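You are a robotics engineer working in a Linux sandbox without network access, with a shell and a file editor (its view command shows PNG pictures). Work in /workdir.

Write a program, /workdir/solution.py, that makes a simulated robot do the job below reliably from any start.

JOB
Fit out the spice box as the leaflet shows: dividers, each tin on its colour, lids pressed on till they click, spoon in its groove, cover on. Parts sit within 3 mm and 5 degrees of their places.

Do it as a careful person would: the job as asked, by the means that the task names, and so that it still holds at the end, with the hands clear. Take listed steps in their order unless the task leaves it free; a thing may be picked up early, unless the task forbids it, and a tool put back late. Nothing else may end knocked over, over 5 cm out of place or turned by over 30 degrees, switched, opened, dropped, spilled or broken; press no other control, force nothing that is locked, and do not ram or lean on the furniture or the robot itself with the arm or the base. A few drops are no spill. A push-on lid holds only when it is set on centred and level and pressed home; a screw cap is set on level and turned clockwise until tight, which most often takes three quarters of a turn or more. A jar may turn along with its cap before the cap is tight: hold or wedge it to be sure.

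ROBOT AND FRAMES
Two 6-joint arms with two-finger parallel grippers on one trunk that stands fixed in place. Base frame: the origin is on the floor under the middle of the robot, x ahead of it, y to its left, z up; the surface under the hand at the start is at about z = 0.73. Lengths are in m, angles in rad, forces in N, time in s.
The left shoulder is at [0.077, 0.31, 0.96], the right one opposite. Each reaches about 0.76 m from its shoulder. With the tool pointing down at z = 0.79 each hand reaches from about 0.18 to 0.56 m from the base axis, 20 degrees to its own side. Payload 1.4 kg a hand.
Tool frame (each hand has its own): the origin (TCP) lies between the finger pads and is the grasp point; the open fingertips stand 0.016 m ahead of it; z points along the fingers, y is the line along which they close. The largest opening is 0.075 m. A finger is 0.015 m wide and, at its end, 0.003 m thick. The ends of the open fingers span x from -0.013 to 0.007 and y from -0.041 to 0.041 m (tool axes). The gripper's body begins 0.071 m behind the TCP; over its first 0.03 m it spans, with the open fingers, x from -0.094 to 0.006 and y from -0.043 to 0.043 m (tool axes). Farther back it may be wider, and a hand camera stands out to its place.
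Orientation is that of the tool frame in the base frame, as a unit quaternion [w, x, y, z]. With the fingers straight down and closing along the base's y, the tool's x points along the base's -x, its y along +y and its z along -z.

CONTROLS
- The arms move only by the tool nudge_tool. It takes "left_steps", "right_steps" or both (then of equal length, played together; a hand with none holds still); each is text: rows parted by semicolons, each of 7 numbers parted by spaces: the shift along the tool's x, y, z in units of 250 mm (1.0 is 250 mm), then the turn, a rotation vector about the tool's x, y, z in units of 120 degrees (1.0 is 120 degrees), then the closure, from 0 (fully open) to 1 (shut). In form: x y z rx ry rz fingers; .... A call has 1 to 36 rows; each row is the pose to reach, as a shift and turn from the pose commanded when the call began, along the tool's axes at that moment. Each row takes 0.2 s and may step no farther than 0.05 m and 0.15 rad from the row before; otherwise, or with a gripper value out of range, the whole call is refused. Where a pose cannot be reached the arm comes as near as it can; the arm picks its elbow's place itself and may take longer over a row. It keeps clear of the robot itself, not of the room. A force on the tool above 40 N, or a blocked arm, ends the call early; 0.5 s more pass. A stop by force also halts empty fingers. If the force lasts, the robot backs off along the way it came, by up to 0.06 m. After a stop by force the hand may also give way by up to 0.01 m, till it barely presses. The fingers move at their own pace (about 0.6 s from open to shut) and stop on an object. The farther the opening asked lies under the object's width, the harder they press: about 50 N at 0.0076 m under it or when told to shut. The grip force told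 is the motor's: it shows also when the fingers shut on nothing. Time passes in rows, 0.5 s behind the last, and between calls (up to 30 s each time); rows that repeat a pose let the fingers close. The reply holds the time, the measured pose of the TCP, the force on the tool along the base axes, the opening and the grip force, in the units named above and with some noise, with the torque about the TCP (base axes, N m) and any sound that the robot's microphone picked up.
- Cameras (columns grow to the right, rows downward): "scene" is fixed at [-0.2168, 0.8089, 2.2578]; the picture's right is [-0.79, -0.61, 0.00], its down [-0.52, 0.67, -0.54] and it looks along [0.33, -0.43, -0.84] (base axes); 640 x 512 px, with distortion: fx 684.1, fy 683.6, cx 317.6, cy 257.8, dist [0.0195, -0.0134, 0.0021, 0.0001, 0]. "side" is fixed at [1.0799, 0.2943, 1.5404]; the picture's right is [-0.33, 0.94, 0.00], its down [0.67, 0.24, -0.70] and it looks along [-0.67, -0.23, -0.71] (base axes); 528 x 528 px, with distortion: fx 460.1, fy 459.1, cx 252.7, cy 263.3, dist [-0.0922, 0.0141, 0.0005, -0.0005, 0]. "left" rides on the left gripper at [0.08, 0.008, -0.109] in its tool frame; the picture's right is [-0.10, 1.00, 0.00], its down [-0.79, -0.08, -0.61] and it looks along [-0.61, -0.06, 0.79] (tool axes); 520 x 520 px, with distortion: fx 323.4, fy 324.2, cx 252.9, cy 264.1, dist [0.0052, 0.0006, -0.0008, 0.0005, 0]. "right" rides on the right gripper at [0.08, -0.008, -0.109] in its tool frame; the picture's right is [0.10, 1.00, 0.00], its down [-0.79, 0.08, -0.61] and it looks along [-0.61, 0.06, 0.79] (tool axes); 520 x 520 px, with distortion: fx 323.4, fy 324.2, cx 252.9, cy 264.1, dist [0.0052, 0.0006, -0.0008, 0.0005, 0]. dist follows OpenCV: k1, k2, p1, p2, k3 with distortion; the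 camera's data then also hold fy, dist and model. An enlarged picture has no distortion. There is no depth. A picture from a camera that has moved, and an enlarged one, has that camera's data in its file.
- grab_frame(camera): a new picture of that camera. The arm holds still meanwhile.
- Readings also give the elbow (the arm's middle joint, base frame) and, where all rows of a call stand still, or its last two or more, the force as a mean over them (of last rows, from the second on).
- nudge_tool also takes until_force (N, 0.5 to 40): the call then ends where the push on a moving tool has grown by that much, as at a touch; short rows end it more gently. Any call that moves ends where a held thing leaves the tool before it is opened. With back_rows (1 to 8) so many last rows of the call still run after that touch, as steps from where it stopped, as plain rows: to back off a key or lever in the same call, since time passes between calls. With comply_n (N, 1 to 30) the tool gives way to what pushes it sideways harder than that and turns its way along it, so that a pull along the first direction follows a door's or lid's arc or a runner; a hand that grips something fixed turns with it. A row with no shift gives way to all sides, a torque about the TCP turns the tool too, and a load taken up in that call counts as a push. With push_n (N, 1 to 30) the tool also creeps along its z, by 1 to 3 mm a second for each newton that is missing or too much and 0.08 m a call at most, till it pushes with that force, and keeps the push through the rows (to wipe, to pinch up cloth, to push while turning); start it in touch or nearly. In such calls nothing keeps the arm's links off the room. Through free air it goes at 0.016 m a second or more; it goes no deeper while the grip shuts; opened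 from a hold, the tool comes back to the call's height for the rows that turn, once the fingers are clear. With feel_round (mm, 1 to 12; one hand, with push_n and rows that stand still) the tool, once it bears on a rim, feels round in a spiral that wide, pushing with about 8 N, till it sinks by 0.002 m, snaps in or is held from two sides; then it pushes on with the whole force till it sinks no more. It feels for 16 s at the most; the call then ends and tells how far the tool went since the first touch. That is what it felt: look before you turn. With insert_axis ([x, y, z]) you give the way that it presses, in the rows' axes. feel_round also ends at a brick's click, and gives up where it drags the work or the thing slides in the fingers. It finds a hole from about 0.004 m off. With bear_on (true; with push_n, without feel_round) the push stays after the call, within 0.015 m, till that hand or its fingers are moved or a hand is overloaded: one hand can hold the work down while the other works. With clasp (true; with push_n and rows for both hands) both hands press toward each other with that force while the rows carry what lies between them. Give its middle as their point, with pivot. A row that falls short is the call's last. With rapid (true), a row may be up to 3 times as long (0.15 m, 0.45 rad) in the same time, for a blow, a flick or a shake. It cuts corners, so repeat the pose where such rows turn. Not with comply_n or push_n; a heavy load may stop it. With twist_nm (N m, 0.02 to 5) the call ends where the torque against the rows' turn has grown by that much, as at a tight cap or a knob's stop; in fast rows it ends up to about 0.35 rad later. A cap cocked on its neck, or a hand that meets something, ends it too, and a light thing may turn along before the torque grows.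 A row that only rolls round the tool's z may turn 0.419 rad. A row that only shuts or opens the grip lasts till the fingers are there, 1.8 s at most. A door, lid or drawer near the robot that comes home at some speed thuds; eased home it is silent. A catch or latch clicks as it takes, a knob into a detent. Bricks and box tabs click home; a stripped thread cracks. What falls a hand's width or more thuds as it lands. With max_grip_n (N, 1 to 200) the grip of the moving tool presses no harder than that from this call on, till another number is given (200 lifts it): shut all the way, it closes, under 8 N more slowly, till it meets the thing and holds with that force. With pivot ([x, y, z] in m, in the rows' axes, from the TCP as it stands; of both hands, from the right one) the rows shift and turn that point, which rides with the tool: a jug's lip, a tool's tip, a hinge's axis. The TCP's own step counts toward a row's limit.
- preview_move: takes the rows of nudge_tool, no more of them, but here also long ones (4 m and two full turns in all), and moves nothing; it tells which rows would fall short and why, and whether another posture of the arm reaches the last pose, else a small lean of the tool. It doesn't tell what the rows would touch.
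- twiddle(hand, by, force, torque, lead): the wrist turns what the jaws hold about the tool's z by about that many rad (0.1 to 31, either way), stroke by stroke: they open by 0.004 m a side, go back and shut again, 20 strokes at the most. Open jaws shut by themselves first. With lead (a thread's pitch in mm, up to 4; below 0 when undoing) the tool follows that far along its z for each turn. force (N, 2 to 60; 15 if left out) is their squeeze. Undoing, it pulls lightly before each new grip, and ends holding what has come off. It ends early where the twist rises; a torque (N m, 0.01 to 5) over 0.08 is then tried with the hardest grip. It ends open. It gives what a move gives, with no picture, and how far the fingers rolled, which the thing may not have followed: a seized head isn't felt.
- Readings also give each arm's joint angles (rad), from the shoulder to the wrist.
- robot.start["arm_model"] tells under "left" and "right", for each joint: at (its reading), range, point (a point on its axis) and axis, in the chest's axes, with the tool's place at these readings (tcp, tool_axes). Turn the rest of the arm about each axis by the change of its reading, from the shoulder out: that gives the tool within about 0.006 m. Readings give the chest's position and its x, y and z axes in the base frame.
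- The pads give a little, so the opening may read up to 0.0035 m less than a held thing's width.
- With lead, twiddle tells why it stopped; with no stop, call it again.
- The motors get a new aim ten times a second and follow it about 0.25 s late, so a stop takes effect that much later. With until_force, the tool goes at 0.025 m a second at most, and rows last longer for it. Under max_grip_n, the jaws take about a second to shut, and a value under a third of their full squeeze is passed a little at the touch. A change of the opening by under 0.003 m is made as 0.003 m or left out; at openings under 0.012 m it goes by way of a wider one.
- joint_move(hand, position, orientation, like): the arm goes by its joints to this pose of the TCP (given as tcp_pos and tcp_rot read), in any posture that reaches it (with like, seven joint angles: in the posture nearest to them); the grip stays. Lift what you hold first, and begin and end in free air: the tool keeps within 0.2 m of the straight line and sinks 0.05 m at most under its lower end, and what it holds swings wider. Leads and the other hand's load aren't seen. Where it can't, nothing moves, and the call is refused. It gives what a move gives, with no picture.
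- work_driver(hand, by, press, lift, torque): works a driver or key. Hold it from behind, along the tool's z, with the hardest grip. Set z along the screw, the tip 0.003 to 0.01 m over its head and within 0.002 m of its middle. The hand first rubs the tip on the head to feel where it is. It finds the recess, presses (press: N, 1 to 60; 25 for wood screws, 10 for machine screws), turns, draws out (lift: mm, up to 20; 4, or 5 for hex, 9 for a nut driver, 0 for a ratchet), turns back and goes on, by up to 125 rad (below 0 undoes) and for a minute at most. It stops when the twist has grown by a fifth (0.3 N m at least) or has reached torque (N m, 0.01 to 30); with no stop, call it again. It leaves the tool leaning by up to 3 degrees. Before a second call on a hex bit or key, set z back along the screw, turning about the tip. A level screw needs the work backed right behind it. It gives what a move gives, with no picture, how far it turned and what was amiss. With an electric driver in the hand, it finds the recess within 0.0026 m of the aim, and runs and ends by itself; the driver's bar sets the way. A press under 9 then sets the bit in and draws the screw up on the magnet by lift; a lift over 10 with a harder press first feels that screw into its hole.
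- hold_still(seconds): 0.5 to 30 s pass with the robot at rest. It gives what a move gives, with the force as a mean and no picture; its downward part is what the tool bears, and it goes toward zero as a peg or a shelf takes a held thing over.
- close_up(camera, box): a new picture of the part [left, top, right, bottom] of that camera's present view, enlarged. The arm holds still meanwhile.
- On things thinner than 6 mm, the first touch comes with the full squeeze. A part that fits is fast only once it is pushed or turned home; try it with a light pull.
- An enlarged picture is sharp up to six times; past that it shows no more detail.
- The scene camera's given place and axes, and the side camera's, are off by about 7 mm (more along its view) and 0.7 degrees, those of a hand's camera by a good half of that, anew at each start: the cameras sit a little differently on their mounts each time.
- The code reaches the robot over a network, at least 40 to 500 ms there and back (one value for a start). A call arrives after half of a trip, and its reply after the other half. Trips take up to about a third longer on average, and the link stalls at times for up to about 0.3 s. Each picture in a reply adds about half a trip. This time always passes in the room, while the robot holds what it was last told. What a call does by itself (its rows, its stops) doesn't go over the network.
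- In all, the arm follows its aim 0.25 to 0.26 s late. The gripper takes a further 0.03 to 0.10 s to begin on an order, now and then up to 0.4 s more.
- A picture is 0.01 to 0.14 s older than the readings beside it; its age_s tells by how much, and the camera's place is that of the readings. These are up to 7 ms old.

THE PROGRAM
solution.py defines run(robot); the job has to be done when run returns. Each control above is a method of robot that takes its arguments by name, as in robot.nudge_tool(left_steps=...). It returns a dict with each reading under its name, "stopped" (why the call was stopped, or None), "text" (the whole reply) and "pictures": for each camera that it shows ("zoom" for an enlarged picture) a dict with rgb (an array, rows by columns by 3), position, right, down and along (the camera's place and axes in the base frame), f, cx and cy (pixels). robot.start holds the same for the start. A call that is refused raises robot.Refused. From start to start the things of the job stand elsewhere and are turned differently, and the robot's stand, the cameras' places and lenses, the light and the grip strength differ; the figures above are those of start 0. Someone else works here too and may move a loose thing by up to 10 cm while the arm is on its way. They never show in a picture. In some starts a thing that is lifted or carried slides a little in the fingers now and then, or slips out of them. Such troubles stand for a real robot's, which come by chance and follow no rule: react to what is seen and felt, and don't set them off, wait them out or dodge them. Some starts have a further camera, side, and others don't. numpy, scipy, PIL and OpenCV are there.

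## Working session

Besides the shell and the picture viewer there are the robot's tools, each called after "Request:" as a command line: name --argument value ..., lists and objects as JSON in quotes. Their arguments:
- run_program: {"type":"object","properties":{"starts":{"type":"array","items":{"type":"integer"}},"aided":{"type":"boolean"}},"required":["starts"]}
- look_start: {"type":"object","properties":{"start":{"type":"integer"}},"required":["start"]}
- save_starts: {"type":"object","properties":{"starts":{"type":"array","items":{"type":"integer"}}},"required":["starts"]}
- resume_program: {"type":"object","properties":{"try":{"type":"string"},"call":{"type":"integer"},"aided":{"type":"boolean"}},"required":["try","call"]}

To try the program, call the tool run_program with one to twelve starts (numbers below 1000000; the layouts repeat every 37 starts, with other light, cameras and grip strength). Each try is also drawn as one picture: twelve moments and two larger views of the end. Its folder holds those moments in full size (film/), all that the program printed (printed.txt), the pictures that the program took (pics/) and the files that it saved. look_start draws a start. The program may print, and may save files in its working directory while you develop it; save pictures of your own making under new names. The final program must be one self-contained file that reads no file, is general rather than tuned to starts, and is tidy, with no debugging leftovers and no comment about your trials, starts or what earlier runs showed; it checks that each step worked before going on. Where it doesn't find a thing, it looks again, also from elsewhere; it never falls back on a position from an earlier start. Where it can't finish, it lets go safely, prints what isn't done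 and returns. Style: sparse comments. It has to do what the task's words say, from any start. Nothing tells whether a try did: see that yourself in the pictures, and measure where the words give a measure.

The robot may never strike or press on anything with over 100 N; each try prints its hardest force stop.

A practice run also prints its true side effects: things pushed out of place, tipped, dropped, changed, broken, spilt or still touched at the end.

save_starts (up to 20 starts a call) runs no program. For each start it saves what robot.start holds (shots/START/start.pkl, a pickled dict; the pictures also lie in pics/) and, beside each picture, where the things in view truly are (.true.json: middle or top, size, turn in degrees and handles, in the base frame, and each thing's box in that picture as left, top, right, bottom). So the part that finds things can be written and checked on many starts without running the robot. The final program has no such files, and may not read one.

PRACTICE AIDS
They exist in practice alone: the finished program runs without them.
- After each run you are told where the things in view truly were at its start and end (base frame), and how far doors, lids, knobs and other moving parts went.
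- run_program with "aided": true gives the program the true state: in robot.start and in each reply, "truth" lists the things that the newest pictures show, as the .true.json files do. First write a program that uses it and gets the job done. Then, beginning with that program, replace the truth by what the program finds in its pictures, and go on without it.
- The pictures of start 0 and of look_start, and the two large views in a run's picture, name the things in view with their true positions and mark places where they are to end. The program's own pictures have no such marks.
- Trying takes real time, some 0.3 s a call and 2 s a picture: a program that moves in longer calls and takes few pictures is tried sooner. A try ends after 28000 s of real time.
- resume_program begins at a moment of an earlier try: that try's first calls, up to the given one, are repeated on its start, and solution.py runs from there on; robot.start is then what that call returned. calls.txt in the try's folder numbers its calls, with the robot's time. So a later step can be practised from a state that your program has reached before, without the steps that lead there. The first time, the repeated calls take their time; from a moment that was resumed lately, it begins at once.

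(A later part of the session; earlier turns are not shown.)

```bash
cd /workdir && sed -n 1,430p src/job.py
```

```text
from calib import *  #dev
from grasps import *  #dev
from plan0 import *  #dev
from devkit import mm, note, snap  #dev

SAFE = TABLE + 0.17
RELAY = 1.2
RIM = 0.007
# The upward force that the motors' friction shows when the hand has come down through free air.
FRICTION = 2.5
# How far over its seat a thing that is down may seem to be.
SEATED = {"divider": 0.002, "tin": 0.004, "lid": 0.0025, "spoon": 0.0045}
FINE = (0.002, 0.0012, 0.0008)
# How far the box may be from where a picture should have it: the spread, and the range to search.
ELSEWHERE = [0.01, 0.01, 0.004, 0.012, 0.012, 0.05], [0.01, 0.01, 0, 0, 0, 0.05]
NUDGED = [0.004, 0.004, 0.0004, 0.003, 0.003, 0.03], [0.006, 0.006, 0, 0, 0, 0.04]
ASKEW = [0.01, 0.01, 0.01, 0.01, 0.01, 0.02], [0.012, 0.012, 0, 0, 0, 0.02]
STEADY = [0.001, 0.001, 0.0015, 0.003, 0.003, 0.003], [0.003, 0.003, 0.003, 0, 0, 0]
# The same for a thing in the pinch, from where it last lay there.
FIRM = {"divider": ([0.0004, 0.0003, 0.0004, 0.004, 0.03, 0.003], [0.001, 0, 0.001, 0, 0.06, 0]),
        "spoon": ([0.001, 0.0003, 0.001, 0.2, 0.06, 0.003], [0.003, 0, 0.0018, 0, 0.08, 0])}
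LOOSE = [0.004, 0.0006, 0.004, 0.006, 0.06, 0.005], [0.003, 0, 0.0048, 0, 0.08, 0]
ROLLED = [0.004, 0.0006, 0.002, 0.2, 0.06, 0.005], [0.008, 0, 0.003, 0, 0.08, 0]


def aloft(T):
    """T, moved up to the safe height and out from the robot's plate."""
    return frame(np.maximum(T[:3, 3], [0.25, -1, SAFE]), T[:3, :3])


def seated(X, gap=0.0055):
    """Whether the cover, at this pose from its seat, is down over the box's lip all round."""
    return apply(X, np.insert(oblong(-0.099, 0.099, -0.088, 0.088), 2, 0, 1))[:, 2].max() < gap


class Job:
    def __init__(self, robot):
        self.link = Link(robot)
        self.arms = [Arm(self.link, name) for name in ("left", "right")]
        self.world = World()
        self.clutter = self.trip = None
        for thing in self.world.parts:
            thing.grasps = grasps_for(thing)

    def other(self, arm):
        return self.arms[arm is self.arms[0]]

    # Looking round

    def survey(self):
        """Look over the table with both hands, learn the arms' errors from the box, and find the things."""
        world, views, sightings = self.world, [], []

        def look(arm):
            view = arm.look()
            views.append(view)
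            fit = sight_box(view)
            if fit:
                sightings.append((view, inv(view.T) @ fit.T, fit.info))
            return view

        def adjust():
            if not sightings:
                raise Trouble("the box was not found")
            view, seen, _ = max(sightings, key=lambda s: s[2][2, 2])
            T = view.T @ seen
            world.box.put(calibrate(self.arms, sightings, flat(*T[:2, 3], TABLE + FLOOR, yaw_of(T)))[0])
            for view in views:
                view.arm.place(view)

        def tour(arm, poses):
            seen = []
            for T in poses:
                try:
                    arm.move(T, rest=3)
                    seen.append(look(arm))
                except Trouble:
                    arm.slide(UP * 0.02)
                    arm.sync()
            return seen

        for arm in self.arms:
            find_mount(arm, [look(arm)])
        with contextlib.suppress(Trouble):
            self.arms[1].move(park_pose(self.arms[1]))
        for arm in self.arms:
            arm.closure = 1.0
            tour(arm, [survey_pose(arm, *pose) for pose in SURVEY[arm.name]])
            adjust()
            arm.closure = 0.0
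            find_mount(arm, tour(arm, calibration_poses(arm, world.box.T[:3, 3], 4)))
            self.park(arm)
        adjust()
        world.find_room(views)
        plan = Plan(views)
        for thing in [world.cover, world.rack, *sorted(world.tins, key=lambda t: t.colour == "black"),
                      *world.lids, world.spoon]:
            world.locate(thing, plan)
        note("survey", [f"{t.name[:3]}{t.sure * 100:.0f}" for t in world.things if hasattr(t, "sure")])  #dev
        self.clutter = plan.clutter()
        for thing in world.others():
            if thing.kind in ("tin", "lid"):
                self.clutter = self.clutter[np.linalg.norm(self.clutter - thing.T[:2, 3], axis=1) > 0.047]

    def find(self, thing):
        """Look for a thing anew: first round where it was last, then all over the table."""
        world, views = self.world, []
        centres = SEARCH if thing.last is None else [thing.last[:2, 3], *SEARCH]
        for k, centre in enumerate(np.insert(centres, 2, TABLE + 0.015, 1)):
            arm = self.nearest_arm(centre)
            arm.closure, arm.skew, pair = 1.0, np.eye(4), []
            self.park(self.other(arm))
            for T in lookouts(world, arm, centre):
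                self.travel(arm, T)
                pair.append(arm.look())
            views += pair
            near = k == 0 and thing.last is not None
            area = np.repeat(centre[:2], 2) + [-0.14, 0.14, -0.14, 0.14] if near else AREA
            sure = world.locate(thing, Plan(views, area)) if pair and thing.pattern else 0
            world.tried, first = [], sure  #dev
            if pair and thing in world.parts and (near or sure < 0.4):
                sure = world.hunt(thing, pair, centre) or sure * (sure > 0.3)
                self.hunted(thing, pair, centre)  #dev
            note(" find", thing.name, k, len(views), "%.2f %.2f" % (first, sure), thing.astray, "c", self.link.robot.count())  #dev
            if sure:
                return world.review(thing, pair)
            thing.put(None)
        thing.tries += 8
        raise Trouble(f"the {thing.name} was not found")

    def hunted(self, thing, views, centre):  #dev
        import pickle  #dev
        for score, worth, gap, T, fits in self.world.tried: note("   guess %.2f %.2f gap %.0f" % (score, worth, gap * 1e3), (T[:3, 3] - UP * TABLE) * 1e3, "tilt %.0f" % np.degrees(np.arccos(T[2, 2])), *["%.2f/%d" % (f.support, f.count) for f in fits])  #dev
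        if self.world.tried: snap(self, max(self.world.tried, key=lambda t: t[1])[4])  #dev
        pickle.dump((self.link.robot.count(), self.world.things.index(thing), centre, thing.last, [(v.T, v.tool, v.opening, v.blocked.astype(bool)) for v in views], [t.T for t in self.world.things]), open("hunt.pkl", "ab"))  #dev

    # Moving about

    def park(self, arm):
        """Take an arm out of the way; what it holds stays upright."""
        arm.skew, T = np.eye(4), park_pose(arm)
        if arm.holding:
            now = arm.true(arm.aim)
            turn = np.arctan2(*(T[:2, 3] - arm.chain.base)[::-1]) - np.arctan2(*(now[:2, 3] - arm.chain.base)[::-1])
            T = arm.nearest(frame(T[:3, 3] + [0.03, 0, -0.05], rot(UP * turn) @ now[:3, :3]))
        if np.linalg.norm(arm.true(arm.aim)[:3, 3] - T[:3, 3]) > 0.02:
            self.travel(arm, T)

    def watch(self, trip):
        """Have the idle arm look at the box from its own side, and not along a divider."""
        arm, centre, seat = self.other(trip.arm), trip.box.T[:3, 3], trip.box.T @ trip.seat
        T, aside = (watch_pose(arm, eye, centre) for eye in WATCH[arm.name])
        usual, other = (abs(unit(eye[:2] - seat[:2, 3]) @ seat[:2, 1]) for eye in WATCH[arm.name])
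        free = np.linalg.norm(aside[:2, 3] - centre[:2]) > 0.2 and self.world.headroom(aside) > 0.03
        if trip.thing.kind == "divider" and usual < min(0.4, other - 0.1) and free and arm.reaches(aside, 0.05):
            T = aside
            note("  watch aside %.2f %.2f" % (usual, other))  #dev
        if np.linalg.norm(untwist(inv(arm.true(arm.aim)) @ T)) > 0.08:
            arm.closure, arm.skew = 0.0, np.eye(4)
            self.travel(arm, T)

    def travel(self, arm, T):
        """To T by way of the safe height, round the leaflet."""
        start = arm.true(arm.aim)
        path = arm.route(start, T)
        if np.linalg.norm(T[:2, 3] - start[:2, 3]) > 0.04 or np.linalg.norm(untwist(inv(start) @ T)[3:]) > 0.3:
            A, B = (arm.nearest(aloft(P)) for P in (start, T))
            level = arm.route(A, B)
            for pull in (0.0, 0.04, 0.08, 0.12, 0.16):
                bow = np.sin(np.pi * np.arange(1, len(level)) / len(level)) ** 0.5
                path = [arm.nearest(aloft(flat(-pull * b, 0) @ P)) for b, P in zip(bow, level[:-1])] + [B]
                if min(self.world.headroom(P) for P in path) > min(0.015, *map(self.world.headroom, (A, B))) - 0.002:
                    break
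            path = arm.route(start, A) + path + arm.route(B, T)
        arm.follow(path + [T] * 2)
        arm.sync()
        if np.linalg.norm(arm.pose()[:3, 3] - T[:3, 3]) > 0.025:
            raise Trouble(f"the {arm.name} arm does not get to its place")

    # Planning

    def efforts(self, thing, T, tight, before=(None, None)):
        return [efforts(self.world, arm, thing, thing.grasps, T, tight, b) for arm, b in zip(self.arms, before)]

    def cheapest(self, thing, picks, places, care=1.0):
        return min((Trip(arm, thing, thing.grasps, a, b, care) for arm, a, b in zip(self.arms, picks, places)),
                   key=lambda t: t.cost)

    def nearest_arm(self, point):
        return min((arm for arm in self.arms if not arm.holding), key=lambda a: np.linalg.norm(a.chain.base - point[:2]))

    def plan(self, thing, errand=None):
        """The next trip: to the thing's seat or its errand, or to a spot on the table from where that is easier."""
        world, box = self.world, self.world.box
        inside = thing.kind != "cover" and np.linalg.norm(world.offset(thing)[:3, 3]) < 0.009
        picks, places = self.efforts(thing, thing.T, inside), self.efforts(thing, box.T @ thing.seat, True)
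        if errand:
            places = [[best_stroke(world, arm, errand, g.T)[:2] if g in RAKES else (np.inf, None) for g in thing.grasps]
                      for arm in self.arms]
        trip = self.cheapest(thing, picks, picks if inside else places)
        if thing.astray and thing.kind in ("tin", "lid") and thing.T[2, 2] < 0.9:
            righting = self.righting(thing)
            if righting.cost + RELAY < trip.cost:
                return righting
        trip.final, trip.inside, trip.errand, total = True, inside, errand, trip.cost
        if total > RELAY + 0.2 and thing.kind != "divider" and not inside:
            for spot in self.spots(thing):
                rest = RELAY + self.cheapest(thing, self.efforts(thing, spot, False, places), places).cost
                if rest < total:
                    first = self.cheapest(thing, picks, self.efforts(thing, spot, True, picks), 0.4)
                    if first.cost + rest < total:
                        trip, total = first, first.cost + rest
        far = not np.isfinite(total) or trip.grasp.lean > 0.6 and thing.faults > 2
        if thing.kind == "lid" and far and not (inside or thing.astray or world.spoon.done) and thing.T[0, 3] > 0.45:
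            if world.spoon.T is None:
                self.find(world.spoon)
            with contextlib.suppress(Trouble):
                return self.plan(world.spoon, thing)
        if not np.isfinite(trip.cost):
            world.lose(world.rack if thing in world.rack.riders else thing)
            raise Trouble(f"the {thing.name} is out of reach")
        turn = yaw_of(inv(box.T @ thing.seat) @ trip.target)
        if len(thing.symmetry) < 3:
            turn = min(thing.symmetry, key=lambda yaw: abs(wrap(yaw - turn)))
        trip.box, trip.seat = box, thing.seat @ flat(0, 0, 0, turn)
        return trip

    def early_trip(self):
        """The trip that fetches a lid from behind the box while the hand still fits over the box, if one is needed."""
        world, filled = self.world, self.world.filled()
        for lid in world.lids:
            if lid.T is None and lid.last is not None and lid.faults < 4:
                self.find(lid)
            if lid.T is not None and lid.T[0, 3] > world.box.T[0, 3] and lid.faults < 4:
                picks = self.efforts(lid, lid.T, False)
                later = [efforts(filled, arm, lid, lid.grasps, lid.T, False) for arm in self.arms]
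                if self.cheapest(lid, picks, picks).cost + 10 < self.cheapest(lid, later, later).cost:
                    trips = [self.cheapest(lid, picks, self.efforts(lid, spot, True, picks)) for spot in self.spots(lid)]
                    trip = min(trips, key=lambda trip: trip.cost, default=None)
                    if trip and np.isfinite(trip.cost):
                        return trip
        return None

    def righting(self, thing):
        """The trip that stands a toppled thing up again on the table."""
        grasps, trips = righting_grasps(thing), []
        for arm in self.arms:
            picks = efforts(self.world, arm, thing, grasps, thing.T, False)
            trips += [Trip(arm, thing, grasps, picks, efforts(self.world, arm, thing, grasps, spot, True, picks))
                      for spot in self.spots(thing) or [flat(*thing.T[:2, 3], TABLE)]]
        return min(trips, key=lambda trip: trip.cost)

    def spots(self, thing):
        """Free places on the table where a thing can be put down, handy for both arms."""
        world = self.world
        xy = lattice((0.2, -0.25), (0.55, 0.45), 0.01)
        xy = xy[cKDTree(self.clutter).query(xy)[0] > thing.radius + 0.01]
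        gap = world.distance(np.column_stack([xy, np.full(len(xy), TABLE + 0.004)]), world.others(thing))
        xy, chosen = xy[gap > thing.radius + 0.02], []
        for wish in ((0.33, 0.02), (0.38, -0.06), (0.33, 0.12), (0.42, 0.0)) if len(xy) else ():
            p = xy[np.argmin(np.linalg.norm(xy - wish, axis=1))]
            if all(np.linalg.norm(p - c) > 0.02 for c in chosen):
                chosen.append(p)
        return [flat(*p, TABLE, yaw) for p in chosen for yaw in (turns(6) if len(thing.symmetry) < 3 else [0])]

    def pair_lids(self):
        """Give each tin the lid that is easiest to bring to it."""
        world = self.world
        seats = [tin.seat @ flat(0, 0, NECK) for tin in world.tins]
        places = [self.efforts(world.lids[0], world.box.T @ seat, True) for seat in seats]
        costs = np.zeros((len(seats), len(seats)))
        for i, lid in enumerate(world.lids):
            if lid.T is not None:
                picks = self.efforts(lid, lid.T, False)
                costs[i] = [min(self.cheapest(lid, picks, p).cost, 4) for p in places]
        for lid, k in zip(world.lids, linear_sum_assignment(costs)[1]):
            lid.tin, lid.seat, lid.name = world.tins[k], seats[k], f"lid of the {world.tins[k].name}"
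        world.parts[9:15] = sorted(world.lids, key=lambda lid: 1 if lid.T is None else lid.T[0, 3])

    # Taking and leaving

    def sight(self, trip, within, views=()):
        """Place anew the thing that the hand is about to take; returns the tool's pose for the grasp."""
        world, thing = self.world, trip.thing
        view, turn = trip.arm.look(), inv(thing.stand(thing.T)) @ trip.source
        if thing in world.rack.riders and within > 0.01:
            fit = world.fit(world.rack, world.rack.T, view, 0.02)
            note(" rack %.2f/%d" % (fit.support, fit.count), mm(untwist(inv(world.rack.T) @ fit.T)))  #dev
            if fit.support < 0.5:
                raise Missing(world.rack)
            world.rack.put(fit.T)
        if thing.kind == "divider":
            fit = Fit([view], thing.shape, thing.T, [0.002, 0.001, 0.0005, 0.003, 0.002, 0.005],
                      world.around(thing, thing.T), [0.003, 0.002, 0, 0, 0, 0], (0.002, 0.001))
        elif views:
            fit = world.fit(thing, thing.T, view, 0.018)
            note(" one %.2f/%d" % (fit.support, fit.count), mm(untwist(inv(thing.T) @ fit.T)))  #dev
            fit = Fit([view, *views], thing.shape, upright(fit.T, True), [0.01, 0.01, 0.01, 0.2, 0.2, 0.1],
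                      world.around(thing, thing.T), [0.01, 0, 0.013, 0, 0.27, 0])
        else:
            fit = world.fit(thing, thing.T, view, within)
        note(" seen %.2f/%d" % (fit.support, fit.count), mm(untwist(inv(thing.T) @ fit.T)), "z %.1f" % ((fit.T[2, 3] - TABLE) * 1e3), "c", self.link.robot.count())  #dev
        snap(self, [fit])  #dev
        if fit.support > (0.3 if thing.kind == "divider" else 0.4):
            thing.put(fit.T)
        elif within > 0.01 or fit.sought > 25:
            raise Missing(world.rack if thing in world.rack.riders else thing)
        trip.source = thing.stand(thing.T) @ turn
        return trip.source @ trip.grasp.T

    def side_views(self, arm, T):
        """Pictures from both sides of the tool's pose T, which tell how high a thing lies."""
        views = []
        for side in (0.05, -0.05):
            P = raised(T @ flat(0, side), 0.03)
            points, room = hand_points(0.02)
            if arm.reaches(P) and self.world.clearance(apply(P, points), room) > 0.01:
                self.travel(arm, P) if not views else arm.move(P, 0.02, 3)
                views.append(arm.look())
        return views

    def opening(self, trip, T):
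        """The opening that leaves the fingers the most room, both to the thing and to what stands around."""
        def room(opening):
            P, margin = hand_points(round(opening, 4))
            outside = self.world.clearance(apply(T, P), margin, trip.thing) + 0.0015
            return min(outside, (opening - trip.grasp.width) / 2) + 0.05 * opening
        return max(np.linspace(trip.grasp.wide, trip.grasp.loose, 4), key=room)

    def reach(self, trip):
        """Bring the fingers down to the thing after a look from above; returns the pose that they aim at."""
        arm, T, mate = trip.arm, trip.source @ trip.grasp.T, self.other(trip.arm)
        if min(np.linalg.norm(mate.pose()[:2, 3] - P[:2, 3]) for P in (T, trip.target)) < 0.27 or mate.pose()[2, 3] < 0.96:
            self.park(mate)
        height = max(0.03, TABLE + 0.075 - T[2, 3])
        arm.closure, arm.skew = 1 - self.opening(trip, T) / OPEN, np.eye(4)
        over = arm.nearest(raised(T, height))
        views = self.side_views(arm, over) if trip.thing.kind == "spoon" and not trip.inside else []
        arm.move(over, 0.02, 3) if views else self.travel(arm, over)
        T = self.sight(trip, 0.012, views)
        arm.descend(raised(T, 0.002 if trip.thing.kind == "spoon" else -0.002), height - 0.006)
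        return T

    def approach(self, trip):
        """Bring the fingers exactly to their place at the thing; returns that pose and by how much they miss it."""
        arm, spoon = trip.arm, trip.thing.kind == "spoon"
        self.reach(trip)
        T = self.sight(trip, 0.004)
        note(" down", "%.1f" % ((arm.pose() - T)[2, 3] * 1e3), arm.reading("wrist_force"))  #dev
        push = arm.reading("wrist_force")[2] - FRICTION
        if push > 2:
            high = apply(arm.pose(), TIP)[2] > max(apply(T, TIP)[2] + 0.003 + 0.002 * spoon, TABLE + 0.008)
            if high and push > (5.5 if spoon else 12):
                raise Trouble(f"a finger stands on something beside the {trip.thing.name}")
            arm.slide(UP * (0.004 + push / 2000), 0.002)
        n = self.link.robot.count()  #dev
        miss = arm.trim(T, [0, 0, 0.01], 0.0013, np.inf if push > 2 or spoon else 0.0015)
        note(" trim", self.link.robot.count() - n, mm(miss))  #dev
        if spoon:
            self.feel_down(trip, T)
            miss[2] = (trip.source @ trip.grasp.T - arm.pose())[2, 3]
        return T, miss

    def feel_down(self, trip, T):
        """Lower the fingertips round the spoon's handle, to what it lies on unless that is its rest."""
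        arm, lying = trip.arm, trip.inside or apply(T, TIP)[2] < TABLE + 0.0055
        for _ in range(10):
            over = (arm.pose() - T)[2, 3]
            touch = arm.reading("wrist_force")[2] > (9 if over > 0.001 else 5.5)
            note("  feel %.1f" % (over * 1e3), arm.reading("wrist_force"))  #dev
            if touch or over < (-0.006 if lying else -0.001):
                break
            arm.slide(-UP * 0.0018, 0.002)
        if lying and over < 0.005:
            trip.source = raised(trip.source, over)

    def draw(self, arm, thing, hold):
        """Draw a thing nearer over the table, with the shut fingers or with what they hold."""
        cost, T, legs = best_stroke(self.world, arm, thing, hold)
        note(" draw", thing.name, arm.name, "cost %.2f" % cost, "r %.3f" % arm.span(thing.T), None if legs is None else legs[-1] * 1e3)  #dev
        if not np.isfinite(cost):
            raise Trouble(f"the {thing.name} cannot be drawn nearer")
        trip = Trip(arm, thing, [Grasp(inv(thing.T) @ T)], [(cost, thing.T)], [(0, frame(legs[-1]) @ thing.T)])
        self.trip = self.trip or trip
        tip = apply(self.reach(trip), TIP)
        def peek(tag):  #dev
            if thing.kind != "lid": return  #dev
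            view = arm.look(); fit = self.world.fit(thing, thing.T, view, 0.025)  #dev
            sp = Fit([view], self.world.spoon.shape, arm.pose() @ inv(hold), [1e-5] * 6); snap(self, [sp, fit])  #dev
            note("  peek", tag, "%.2f" % fit.support, "lid in spoon frame", (hold @ inv(arm.pose()) @ fit.T)[:3, 3] * 1e3, "moved", mm(untwist(inv(T0) @ fit.T)), "c", self.link.robot.count())  #dev
        T0 = thing.T; peek("down")  #dev
        start, lead, way = arm.true(arm.aim), np.zeros(3), unit(legs[-1])
        for k, shift in enumerate([*legs, *[legs[-1]] * 3]):
            arm.move(frame(shift + lead) @ start, 0.003, 0)
            miss = tip + shift - apply(arm.pose(), TIP)
            note("   miss", miss * 1e3, arm.reading("wrist_force"))  #dev
            if k >= len(legs) - 1 and miss @ way < 0.003:
                break
            lead += 0.7 * np.clip(miss, [-0.012, -0.012, -0.004], [0.012, 0.012, 0.004])
        thing.put(frame(legs[-1] * .85) @ thing.T); peek("end"); thing.put(T0)  #dev
        arm.move(frame(-0.005 * way) @ arm.pose(), rest=1)
        arm.move(raised(arm.pose(), 0.05), 0.008)
        thing.put(frame(legs[-1] - 0.008 * way) @ thing.T)
        self.world.lose(thing)

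    def draw_box(self):
        """Draw the box a little nearer if it stands at the end of the arms' reach."""
        world, box = self.world, self.world.box
        places = [self.efforts(d, box.T @ d.seat, True) for d in world.dividers]
        if max(self.cheapest(d, p, p).cost for d, p in zip(world.dividers, places)) > 4:
            self.draw(self.nearest_arm(box.T[:3, 3]), box, np.eye(4))

    def rake(self, trip):
        """Rake a lid that lies out of reach nearer with the spoon, and put the spoon down again."""
        lid, trip.errand, trip.faults = trip.errand, None, 3
        lid.faults = 0
        self.draw(trip.arm, lid, inv(trip.held))
        self.shed(trip)

    def pick(self, trip):
        world, arm, thing, grasp = self.world, trip.arm, trip.thing, trip.grasp
        T, miss = self.approach(trip)
        if np.hypot(*miss[:2]) > 0.005 or miss[2] < -0.008:
            raise Trouble(f"the fingers do not get to the {thing.name}")
        trip.held = inv(arm.pose()) @ trip.source
        trip.held[1, 3] = 0
        arm.grip(0)
        note(" grip", arm.reading("opening"), arm.reading("grip_force"))  #dev
        if abs(arm.reading("opening") + 0.001 - grasp.width) > 0.0035:
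            arm.grip(self.opening(trip, T))
```

```bash
cd /workdir && sed -n 431,851p src/job.py
```

```text
            raise Missing(world.rack if thing in world.rack.riders else thing)
        world.take(thing)
        arm.holding = max(grasp.width - 0.005, 0.0015)
        if not trip.inside:
            arm.slide(UP * 0.02, 0.005)

    def let_go(self, trip):
        arm, T = trip.arm, trip.arm.pose()
        trip.thing.put(T @ trip.held)
        arm.holding = 0
        arm.grip(self.opening(trip, T))
        arm.slide(UP * max(0.035, TABLE + 0.095 - T[2, 3]), 0.006)
        arm.sync()

    def put_down(self, trip):
        arm, thing = trip.arm, trip.thing
        goal, arm.skew = trip.target @ inv(trip.held), np.eye(4)
        self.travel(arm, arm.nearest(raised(goal, 0.055)))
        arm.descend(raised(goal, -0.004), 0.03)
        self.let_go(trip)
        thing.put(flat(*thing.T[:2, 3], TABLE, yaw_of(thing.T)))

    def shed(self, trip):
        """Put the held thing down on the table, where it was taken if there is no better spot."""
        ways = [(efforts(self.world, trip.arm, trip.thing, [trip.grasp], spot, True)[0]) for spot in self.spots(trip.thing)]
        trip.target = min(ways + [(9, trip.source)], key=lambda way: way[0])[1]
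        self.put_down(trip)

    # Watching the work in the box

    def overview(self, trip):
        """A picture of the box from the hand that watches."""
        arm = trip.arm
        view = self.other(arm).zoom(apply(self.world.box.T, lattice((-0.105, -0.11, -0.01), (0.105, 0.075, 0.06), 0.1)))
        for part in gripper_parts(arm.reading("opening")):
            view.block(apply(arm.pose(), part), 0.005)
        return view

    def see_box(self, trip, view, sigma, search):
        """The box's pose according to this view."""
        world, box = self.world, self.world.box
        fixed = [divider for divider in world.dividers if divider.done]
        scene = world.scene(box, *fixed)
        if trip.arm.holding:
            scene.append((trip.thing.shape, trip.arm.pose() @ trip.held))
        shape = Group([(box.shape, np.eye(4))] + [(divider.shape, divider.seat) for divider in fixed])
        fit = Fit([view], shape, box.T, sigma, scene, search)
        self.said += " %.2f/%d " % (fit.support, fit.count) + mm(untwist(inv(box.T) @ fit.T))  #dev
        self.debug.append(fit)  #dev
        if fit.support < 0.3:
            note(self.said); snap(self, self.debug)  #dev
            raise Missing(box)
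        return fit.T

    def align(self, view, seen, lasting):
        """Set a view right in which the box was seen at this pose."""
        shift = self.world.box.T @ inv(seen)
        view.T, view.tool = shift @ view.T, shift @ view.tool
        if lasting:
            view.arm.skew = shift @ view.arm.skew

    def views(self, trip, anew=False):
        """A picture from the working hand and one from the other, each set right by the box.

        At first the working hand tells where the box stands; after that the still one tells how it moves.
        """
        self.said, self.debug = "", []  #dev
        box, own, far = self.world.box, trip.arm.look(), self.overview(trip)
        first, second = (own, far) if anew else (far, own)
        seen = self.see_box(trip, first, *(ELSEWHERE if anew else NUDGED))
        box.put(upright(frame(np.r_[seen[:2, 3], box.T[2, 3]], seen[:3, :3])))
        self.align(first, seen, anew)
        self.align(second, self.see_box(trip, second, *(ASKEW if anew else STEADY)), True)
        trip.views = own, far
        return own, far

    def see_cover(self, trip):
        """The cover's pose from its seat; the box, which it hides, is taken to stand still."""
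        arm, cover, view = trip.arm, trip.thing, self.overview(trip)
        T = arm.pose() @ trip.held if arm.holding else cover.T
        fit = max((Fit([view], cover.shape, T, [0.01] * 3 + [0.03] * 3, search=search)
                   for search in ([0.012, 0.012, 0, 0, 0, 0.03], [0.004, 0.004, 0.005, 0.05, 0.05, 0])), key=lambda f: f.count)
        X = inv(self.world.box.T @ trip.seat) @ fit.T
        snap(self, [fit])  #dev
        note("  obs", mm(untwist(X)), "| %.2f/%d" % (fit.support, fit.count), mm(untwist(inv(T) @ fit.T)), "| F", arm.reading("wrist_force")[2], "c", self.link.robot.count())  #dev
        if fit.support < 0.5:
            raise Missing(cover)
        trip.held, trip.views = inv(arm.pose()) @ fit.T, [view]
        return X

    def observe(self, trip, anew=False):
        """The held thing's pose from its seat."""
        world, thing = self.world, trip.thing
        if thing is world.cover:
            return self.see_cover(trip)
        views = self.views(trip, anew)
        long, fits = len(thing.symmetry) < 3, []
        sigma, search = ROLLED if thing is world.spoon else LOOSE
        guesses = [(1.0, 0, *FIRM[thing.kind])] if long and not anew else []
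        guesses += [(0.7 - 4 * abs(slip), slip, sigma, np.multiply(search, wide))
                    for slip, wide in [(0, 1), (0, 3)] + [(x, 2) for x in (0.012, -0.012, 0.024, -0.024, 0.036, -0.036) if long]]
        for worth, slip, sigma, search in guesses:
            tool = inv(trip.held @ flat(slip, 0))
            pinch = flat(*apply(tool, [0, 0, 0.007]), np.arctan2(-tool[0, 1], tool[1, 1]))
            fit = Fit(views, thing.shape, views[0].tool @ inv(tool), sigma, world.scene(), search, FINE, 0.03, pinch)
            fits.append((fit.count * worth, fit))
            if fit.support > (0.65 if long else 0.55):
                break
        fit = max(fits, key=lambda found: found[0])[1]
        if thing is world.spoon:
            fit.T = thing.stand(fit.T)
        trip.held = inv(views[0].tool) @ fit.T
        X = inv(world.box.T @ trip.seat) @ fit.T
        snap(self, self.debug + [fit])  #dev
        note("  obs", mm(untwist(X)), "| %.2f/%d" % (fit.support, fit.count), mm(untwist(trip.grasp.T @ trip.held)), "|" + self.said, "| F", trip.arm.reading("wrist_force")[2], "c", self.link.robot.count())  #dev
        self.record(trip, "obs", X, fit)  #dev
        return X

    def record(self, trip, tag, X, fit):  #dev
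        import pickle  #dev
        pickle.dump((tag, self.link.robot.count(), trip.thing.name, trip.arm.name, trip.seat, X, self.world.box.T, fit.support, [(v.T, v.tool) for v in trip.views], {t.name: (inv(self.world.box.T) @ t.T, t.done) for t in self.world.box.load()[1:]}), open("rec.pkl", "ab"))  #dev

    def refit(self, trip, thing):
        """Place anew a thing that stands level in the box."""
        world = self.world
        scene = world.scene(thing, thing.tin)
        if trip.arm.holding:
            scene.append((trip.thing.shape, trip.views[0].tool @ trip.held))
        fit = Fit(trip.views, thing.shape, thing.T, [0.002, 0.002, 0.0001, 0.001, 0.001, 0.001], scene,
                  [0.003, 0.003, 0, 0, 0, 0], FINE, 0.03)
        if fit.count > 40 and fit.support > 0.45:
            world.stow(thing, frame(np.r_[fit.T[:2, 3], thing.T[2, 3]], thing.T[:3, :3]))
        self.said += " %.2f/%d:%.1f,%.1f" % (fit.support, fit.count, *(world.offset(thing)[:2, 3] * 1000))  #dev

    def check(self, trip):
        """See where the thing has come to rest, and whether the tins still stand in their places."""
        world, thing = self.world, trip.thing
        if thing is world.cover:
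            X = self.see_cover(trip)
            world.stow(thing, world.box.T @ trip.seat @ X)
            thing.done = seated(X, 0.003) and world.placed(thing)
            return
        guess = inv(world.box.T) @ thing.T
        views = self.views(trip)
        fit = Fit(views, thing.shape, world.box.T @ guess,
                  [0.005, 0.005, 0.005, 0.03, 0.03, 0.05 if len(thing.symmetry) < 3 else 0.001],
                  world.scene(thing), [0.004, 0.004, 0.004, 0, 0, 0], FINE, 0.03)
        X = inv(world.box.T @ trip.seat) @ fit.T
        snap(self, self.debug + [fit])  #dev
        note("  rests", mm(untwist(X)), "| %.2f/%d" % (fit.support, fit.count), "|" + self.said, "c", self.link.robot.count())  #dev
        self.record(trip, "rests", X, fit)  #dev
        if fit.support < 0.25:
            raise Missing(thing)
        level = X[2, 3] < SEATED[thing.kind] and tilt_of(X) < 0.06
        thing.fast = thing.fast and X[2, 3] < 0.004
        world.stow(thing, world.box.T @ trip.seat @ (flat(*X[:2, 3], 0, yaw_of(X)) if level else X))
        self.said = "   self/others"  #dev
        if level:
            self.refit(trip, thing)
        thing.done = level and world.placed(thing) and (thing.kind != "lid" or thing.fast)
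        for tin in world.tins:
            top = tin.load()[-1]
            if top.done and top is not thing and tin is not thing.tin:
                self.refit(trip, top)
                top.done = world.placed(top)
        note(self.said)  #dev

    # Setting things in

    def hover(self, trip, height):
        if not trip.inside:
            self.travel(trip.arm, trip.arm.nearest(trip.goal(height)))
        self.watch(trip)
        trip.bias = np.zeros(3)
        return self.observe(trip, True)

    def sway(self, trip, X, rows, sizes):
        """Bring the held thing slowly toward a pose from its seat, while the wrist sways it."""
        arm = trip.arm
        way = untwist(inv(arm.aim) @ arm.order(trip.goal(0, frame(trip.bias) @ X)))
        arm.wiggle([arm.aim @ twist(way * min(1, k / (rows - 4))) for k in range(1, rows + 1)],
                   trip.held[:3, 3], trip.box.T @ trip.seat, sizes)
        return self.observe(trip)

    def lower(self, trip, X, rows=14, sizes=(0.003, 0.003, 0.012)):
        """Sway down to a pose in free air, and learn how far the arm trails."""
        seen = self.sway(trip, X, rows, sizes)
        trip.bias -= [0.7, 0.7, 0.9] * np.clip(seen[:3, 3] - X[:3, 3], -0.006, 0.006)
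        trip.bias = np.clip(trip.bias, [-0.008, -0.008, -0.005], 0.008)
        return seen

    def settle(self, trip, X):
        """From X, bring the held thing or the fingertips onto its seat or just over it, as near the middle as may be."""
        for attempt in range(7):
            least = max(-apply(inv(trip.held), FINGER[2:5])[:, 2].min(), 0)
            gap = X[2, 3] - least
            near = np.hypot(*X[:2, 3]) < 0.0013 + 0.0002 * attempt and abs(yaw_of(X)) < 0.04
            if gap < 0.002 and near or gap > 0.007 and attempt > 1 or attempt == 6:
                break
            if gap < 0.005:
                trip.arm.slide(UP * (trip.goal(least + 0.006)[2, 3] - trip.arm.true(trip.arm.aim)[2, 3]), 0.003)
            X = self.lower(trip, flat(0, 0, least + 0.0004))
        if gap > 0.004:
            raise Trouble(f"the {trip.thing.name} does not go down onto its seat")

    def set_divider(self, trip):
        """Feel for the slots with the divider's foot, then shake it down."""
        arm, half, bias, stalls = trip.arm, trip.thing.radius, np.zeros(3), 0
        X = self.hover(trip, 0.05)
        if not trip.inside:
            arm.descend(trip.goal(0.031), 0.012)
            X = self.observe(trip)
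        for step in range(14):
            target, foot, height = trip.box.T @ trip.seat, trip.held[:3, 3], X[2, 3]
            ends = height + half * X[2, 0] * np.array([-1, 1])
            if ends.max() < 0.0012 or stalls and height < 0.004:
                return
            if stalls > 1:
                break
            entered = ends.max() < 0.0268 and (abs(X[1, 3]) < 0.003 or height < 0.02)
            if entered:
                way = untwist(inv(arm.aim) @ arm.order(trip.goal(max(height - 0.012, -0.005))))
                arm.wiggle([arm.aim @ twist(way * min(1, k / 9)) for k in range(1, 13)], foot, target, [0.002, 0.002, 0.012])
            else:
                bias -= 0.6 * np.r_[X[:2, 3], yaw_of(X)]
                pitch = np.clip(untwist(X)[4], -0.02, 0.02) * (ends.min() < 0.0265)
                T = trip.goal(0.029 - half * abs(pitch), flat(*bias[:2], 0, bias[2]) @ frame(R=rot([0, pitch, 0])))
                arm.wiggle([arm.order(raised(arm.lag(T), -0.007 * min(1, k / 24))) for k in range(1, 31)],
                           foot, target, [0.0025, 0.005, 0.026])
            X = self.observe(trip)
            stalls += entered and height - X[2, 3] < 0.002
        raise Trouble(f"the {trip.thing.name} does not go into its slots")

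    def set_tin(self, trip):
        X = self.hover(trip, 0.06)
        if not trip.inside:
            self.lower(trip, flat(0, 0, 0.036))
            X = self.lower(trip, flat(0, 0, 0.008), 18)
        self.settle(trip, X)

    def hook(self, trip):
        """Tip the lid a little, so that its low edge finds its way round the tin's neck."""
        arm, tin, seat = trip.arm, trip.thing.tin, trip.box.T @ trip.seat
        inward = np.r_[seat[:2, :2].T @ unit(arm.chain.base - seat[:2, 3]), 0]
        tilt = frame(R=rot(0.07 * np.cross(UP, inward)))
        for attempt in range(5):
            self.refit(trip, tin)
            note("   tin", self.said.split()[-1])  #dev
            over = flat(*(inv(trip.box.T @ trip.seat) @ tin.T)[:2, 3]) @ frame(0.0012 * inward) @ tilt
            arm.move(trip.goal(0.02, over), 0.01, 0)
            self.lower(trip, raised(over, 0.011), 14, (0.004, 0.004, 0))
            X = self.sway(trip, raised(over, 0.003), 28, (0.004, 0.004, 0))
            if X[2, 3] < RIM - 0.0014:
                return
            arm.slide(UP * 0.025)
            self.observe(trip)
        raise Trouble(f"the {trip.thing.name} does not go on")

    def press(self, trip, limit):
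        """Press straight down on the held thing until it clicks, then ease off."""
        arm, force = trip.arm, 0
        rest = arm.aim
        for more in (10, 7, 4, 3, 3, 3, 3, 3):
            arm.send([arm.pressing(rest, trip.held[:3, 3], force + more * k / 6) for k in range(1, 7)])
            force += more
            note("  push", force, arm.reading("wrist_force"), self.link.sounds)  #dev
            if self.clicked() or np.linalg.norm(arm.reading("wrist_force")) > limit:
                break
        arm.send([arm.pressing(rest, trip.held[:3, 3], f) for f in np.linspace(force, 0, 12)])

    def clicked(self):
        return "snap" in self.link.sounds or "click" in self.link.sounds

    def pull(self, trip):
        """Lift the lid a little, and see whether its tin comes along."""
        tin = trip.thing.tin
        self.lower(trip, flat(0, 0, 0.011))
        lid = trip.views[0].tool @ trip.held
        scene = self.world.scene(tin) + [(trip.thing.shape, lid)]
        along, left = (Fit(trip.views, tin.shape, T, [0.002, 0.002, 0.0005, 0.01, 0.01, 0.001], scene,
                           [0.003, 0.003, 0, 0, 0, 0], (0.001, 0.0008), 0.03) for T in (lid @ flat(0, 0, -NECK), tin.T))
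        note("   pull %.2f/%d %.2f/%d" % (along.support, along.count, left.support, left.count))  #dev
        return along.support > left.support

    def set_lid(self, trip):
        lid = trip.thing
        X = self.hover(trip, 0.04)
        self.link.sounds = ""
        if X[2, 3] > RIM - 0.0014 and not lid.fast:
            self.hook(trip)
        for limit in () if lid.fast else (28, 32):
            if not self.clicked():
                self.sway(trip, flat(0, 0, 0.001), 16, (0.004, 0.004, 0))
                self.press(trip, limit)
        lid.fast = lid.fast or self.clicked() or self.pull(trip)
        if not lid.fast:
            raise Trouble(f"the {lid.name} does not click")
        self.settle(trip, self.observe(trip))

    def set_spoon(self, trip):
        X = self.hover(trip, 0.06)
        if not trip.inside:
            self.lower(trip, flat(0, 0, 0.026))
            X = self.lower(trip, flat(0, 0, 0.012))
        self.settle(trip, X)

    def set_cover(self, trip):
        """Hook one corner of the cover over the box's lip, draw it against the lip, and let the rest down."""
        arm, box = trip.arm, self.world.box
        if np.linalg.norm(arm.pose()[:2, 3] - box.T[:2, 3]) < 0.15:
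            self.park(arm)
        self.watch(trip)
        self.said, self.debug = "", []  #dev
        view = self.overview(trip)
        self.align(view, self.see_box(trip, view, ASKEW[0], ASKEW[1]), True)
        self.hover(trip, 0.06)
        self.see_box(trip, trip.views[0], [0.001] * 3 + [0.002] * 3, None)
        note("  box", self.said)  #dev
        for corner in np.array([[1, 1, 0], [-1, 1, 0]] * 2) @ trip.seat[:3, :3]:
            tilt = frame(R=rot(0.06 * np.cross(UP, corner)))
            for height in (0.042, 0.026):
                self.lower(trip, frame(0.003 * corner + UP * height) @ tilt)
            for height in (0.0085, 0.005, 0.002):
                X = self.sway(trip, frame(0.003 * corner + UP * height) @ tilt, 14, (0.002, 0.002, 0.008))
                if apply(X, corner * [0.0995, 0.08775, 0])[2] < 0.0045:
                    break
            self.sway(trip, frame(-0.006 * corner + UP * height) @ tilt, 14, (0.002, 0.002, 0.012))
            X = self.sway(trip, frame(-0.005 * corner + UP * 0.001), 30, (0.002, 0.002, 0.015))
            if not seated(X):
                X = self.sway(trip, frame(-0.002 * corner - UP * 0.001), 20, (0.004, 0.004, 0.02))
            if seated(X):
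                return
            arm.slide(UP * 0.03)
            self.observe(trip)
        raise Trouble("the cover does not go on")

    # The job

    def step(self, thing):
        """One trip with a thing, or the rest of it."""
        world = self.world
        for lost in (world.box, world.rack if thing in world.rack.riders else thing):
            if lost.T is None and not (lost is thing and self.holding()):
                self.find(lost)
        if not self.holding():
            self.trip = None
            self.trip = trip = thing is world.dividers[0] and self.early_trip() or self.plan(thing)
            note(trip.thing.name, trip.arm.name, "inside" if trip.inside else "rake" if trip.errand else "final" if trip.final else "relay", "cost %.2f lean %.0f" % (trip.cost, np.degrees(trip.grasp.lean)), "bend %.2f %.2f" % tuple(trip.arm.chain.bend(trip.arm.posture(T @ trip.grasp.T)) for T in (trip.source, trip.target)), "t", self.link.last["t"], "call", self.link.robot.count())  #dev
            self.pick(trip)
        trip, thing = self.trip, self.trip.thing
        if trip.errand:
            return self.rake(trip)
        if not trip.final:
            return self.put_down(trip)
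        if trip.faults > 2 and not (trip.inside or thing.fast or thing.kind == "divider"):
            return self.shed(trip)
        getattr(self, "set_" + thing.kind)(trip)
        self.let_go(trip)
        self.check(trip)

    def holding(self):
        return any(arm.holding for arm in self.arms)

    def recover(self, trouble):
        """Draw the working hand back after something has gone wrong."""
        trip = self.trip
        if isinstance(trouble, Missing):
            self.world.lose(trouble.thing)
        if trip is None:
            return
        arm = trip.arm
        trip.faults += 1
        trip.thing.faults += 1
        if not arm.holding:
            self.world.mishaps.append(trip.source @ trip.grasp.T)
        if arm.holding and arm.reading("opening") < arm.holding:
            trip.thing.put(arm.pose() @ trip.held)
            self.world.lose(trip.thing)
            arm.holding = 0
        for _ in range(4) if not trip.inside or not arm.holding else ():
            try:
                arm.slide(UP * np.clip(TABLE + 0.13 - arm.pose()[2, 3], 0.002, 0.1), 0.005)
                return arm.sync()
            except Trouble:
                continue

    def leave(self):
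        """Set down whatever is still held, and take both hands clear."""
        if self.holding():
            with contextlib.suppress(Trouble):
                self.shed(self.trip)
        for arm in self.arms:
            with contextlib.suppress(Trouble):
                self.park(arm)

    def work(self):
        world = self.world
        try:
            if world.box.tries: raise StopIteration  #dev
            world.box.tries = 1  #dev
            self.draw_box()
        except StopIteration: pass  #dev
        except Trouble as trouble:
            self.recover(trouble)
        while world.todo():
            thing = world.todo()[0]
            if self.holding():
                thing = self.trip.thing
            if thing.kind == "lid" and thing.tin is None:
                self.pair_lids()
            thing.tries += 1
            if thing.tries > 24:
                raise Trouble(f"the {thing.name} could not be put in its place")
            try:
                self.step(thing)
            except Trouble as trouble:
                note("TROUBLE", trouble, "c", self.link.robot.count())  #dev
                self.recover(trouble)
                if thing.kind == "lid" and self.trip is None:
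                    world.parts[9:15] = sorted(world.parts[9:15], key=lambda lid: lid is thing)
            self.after(thing)  #dev
```

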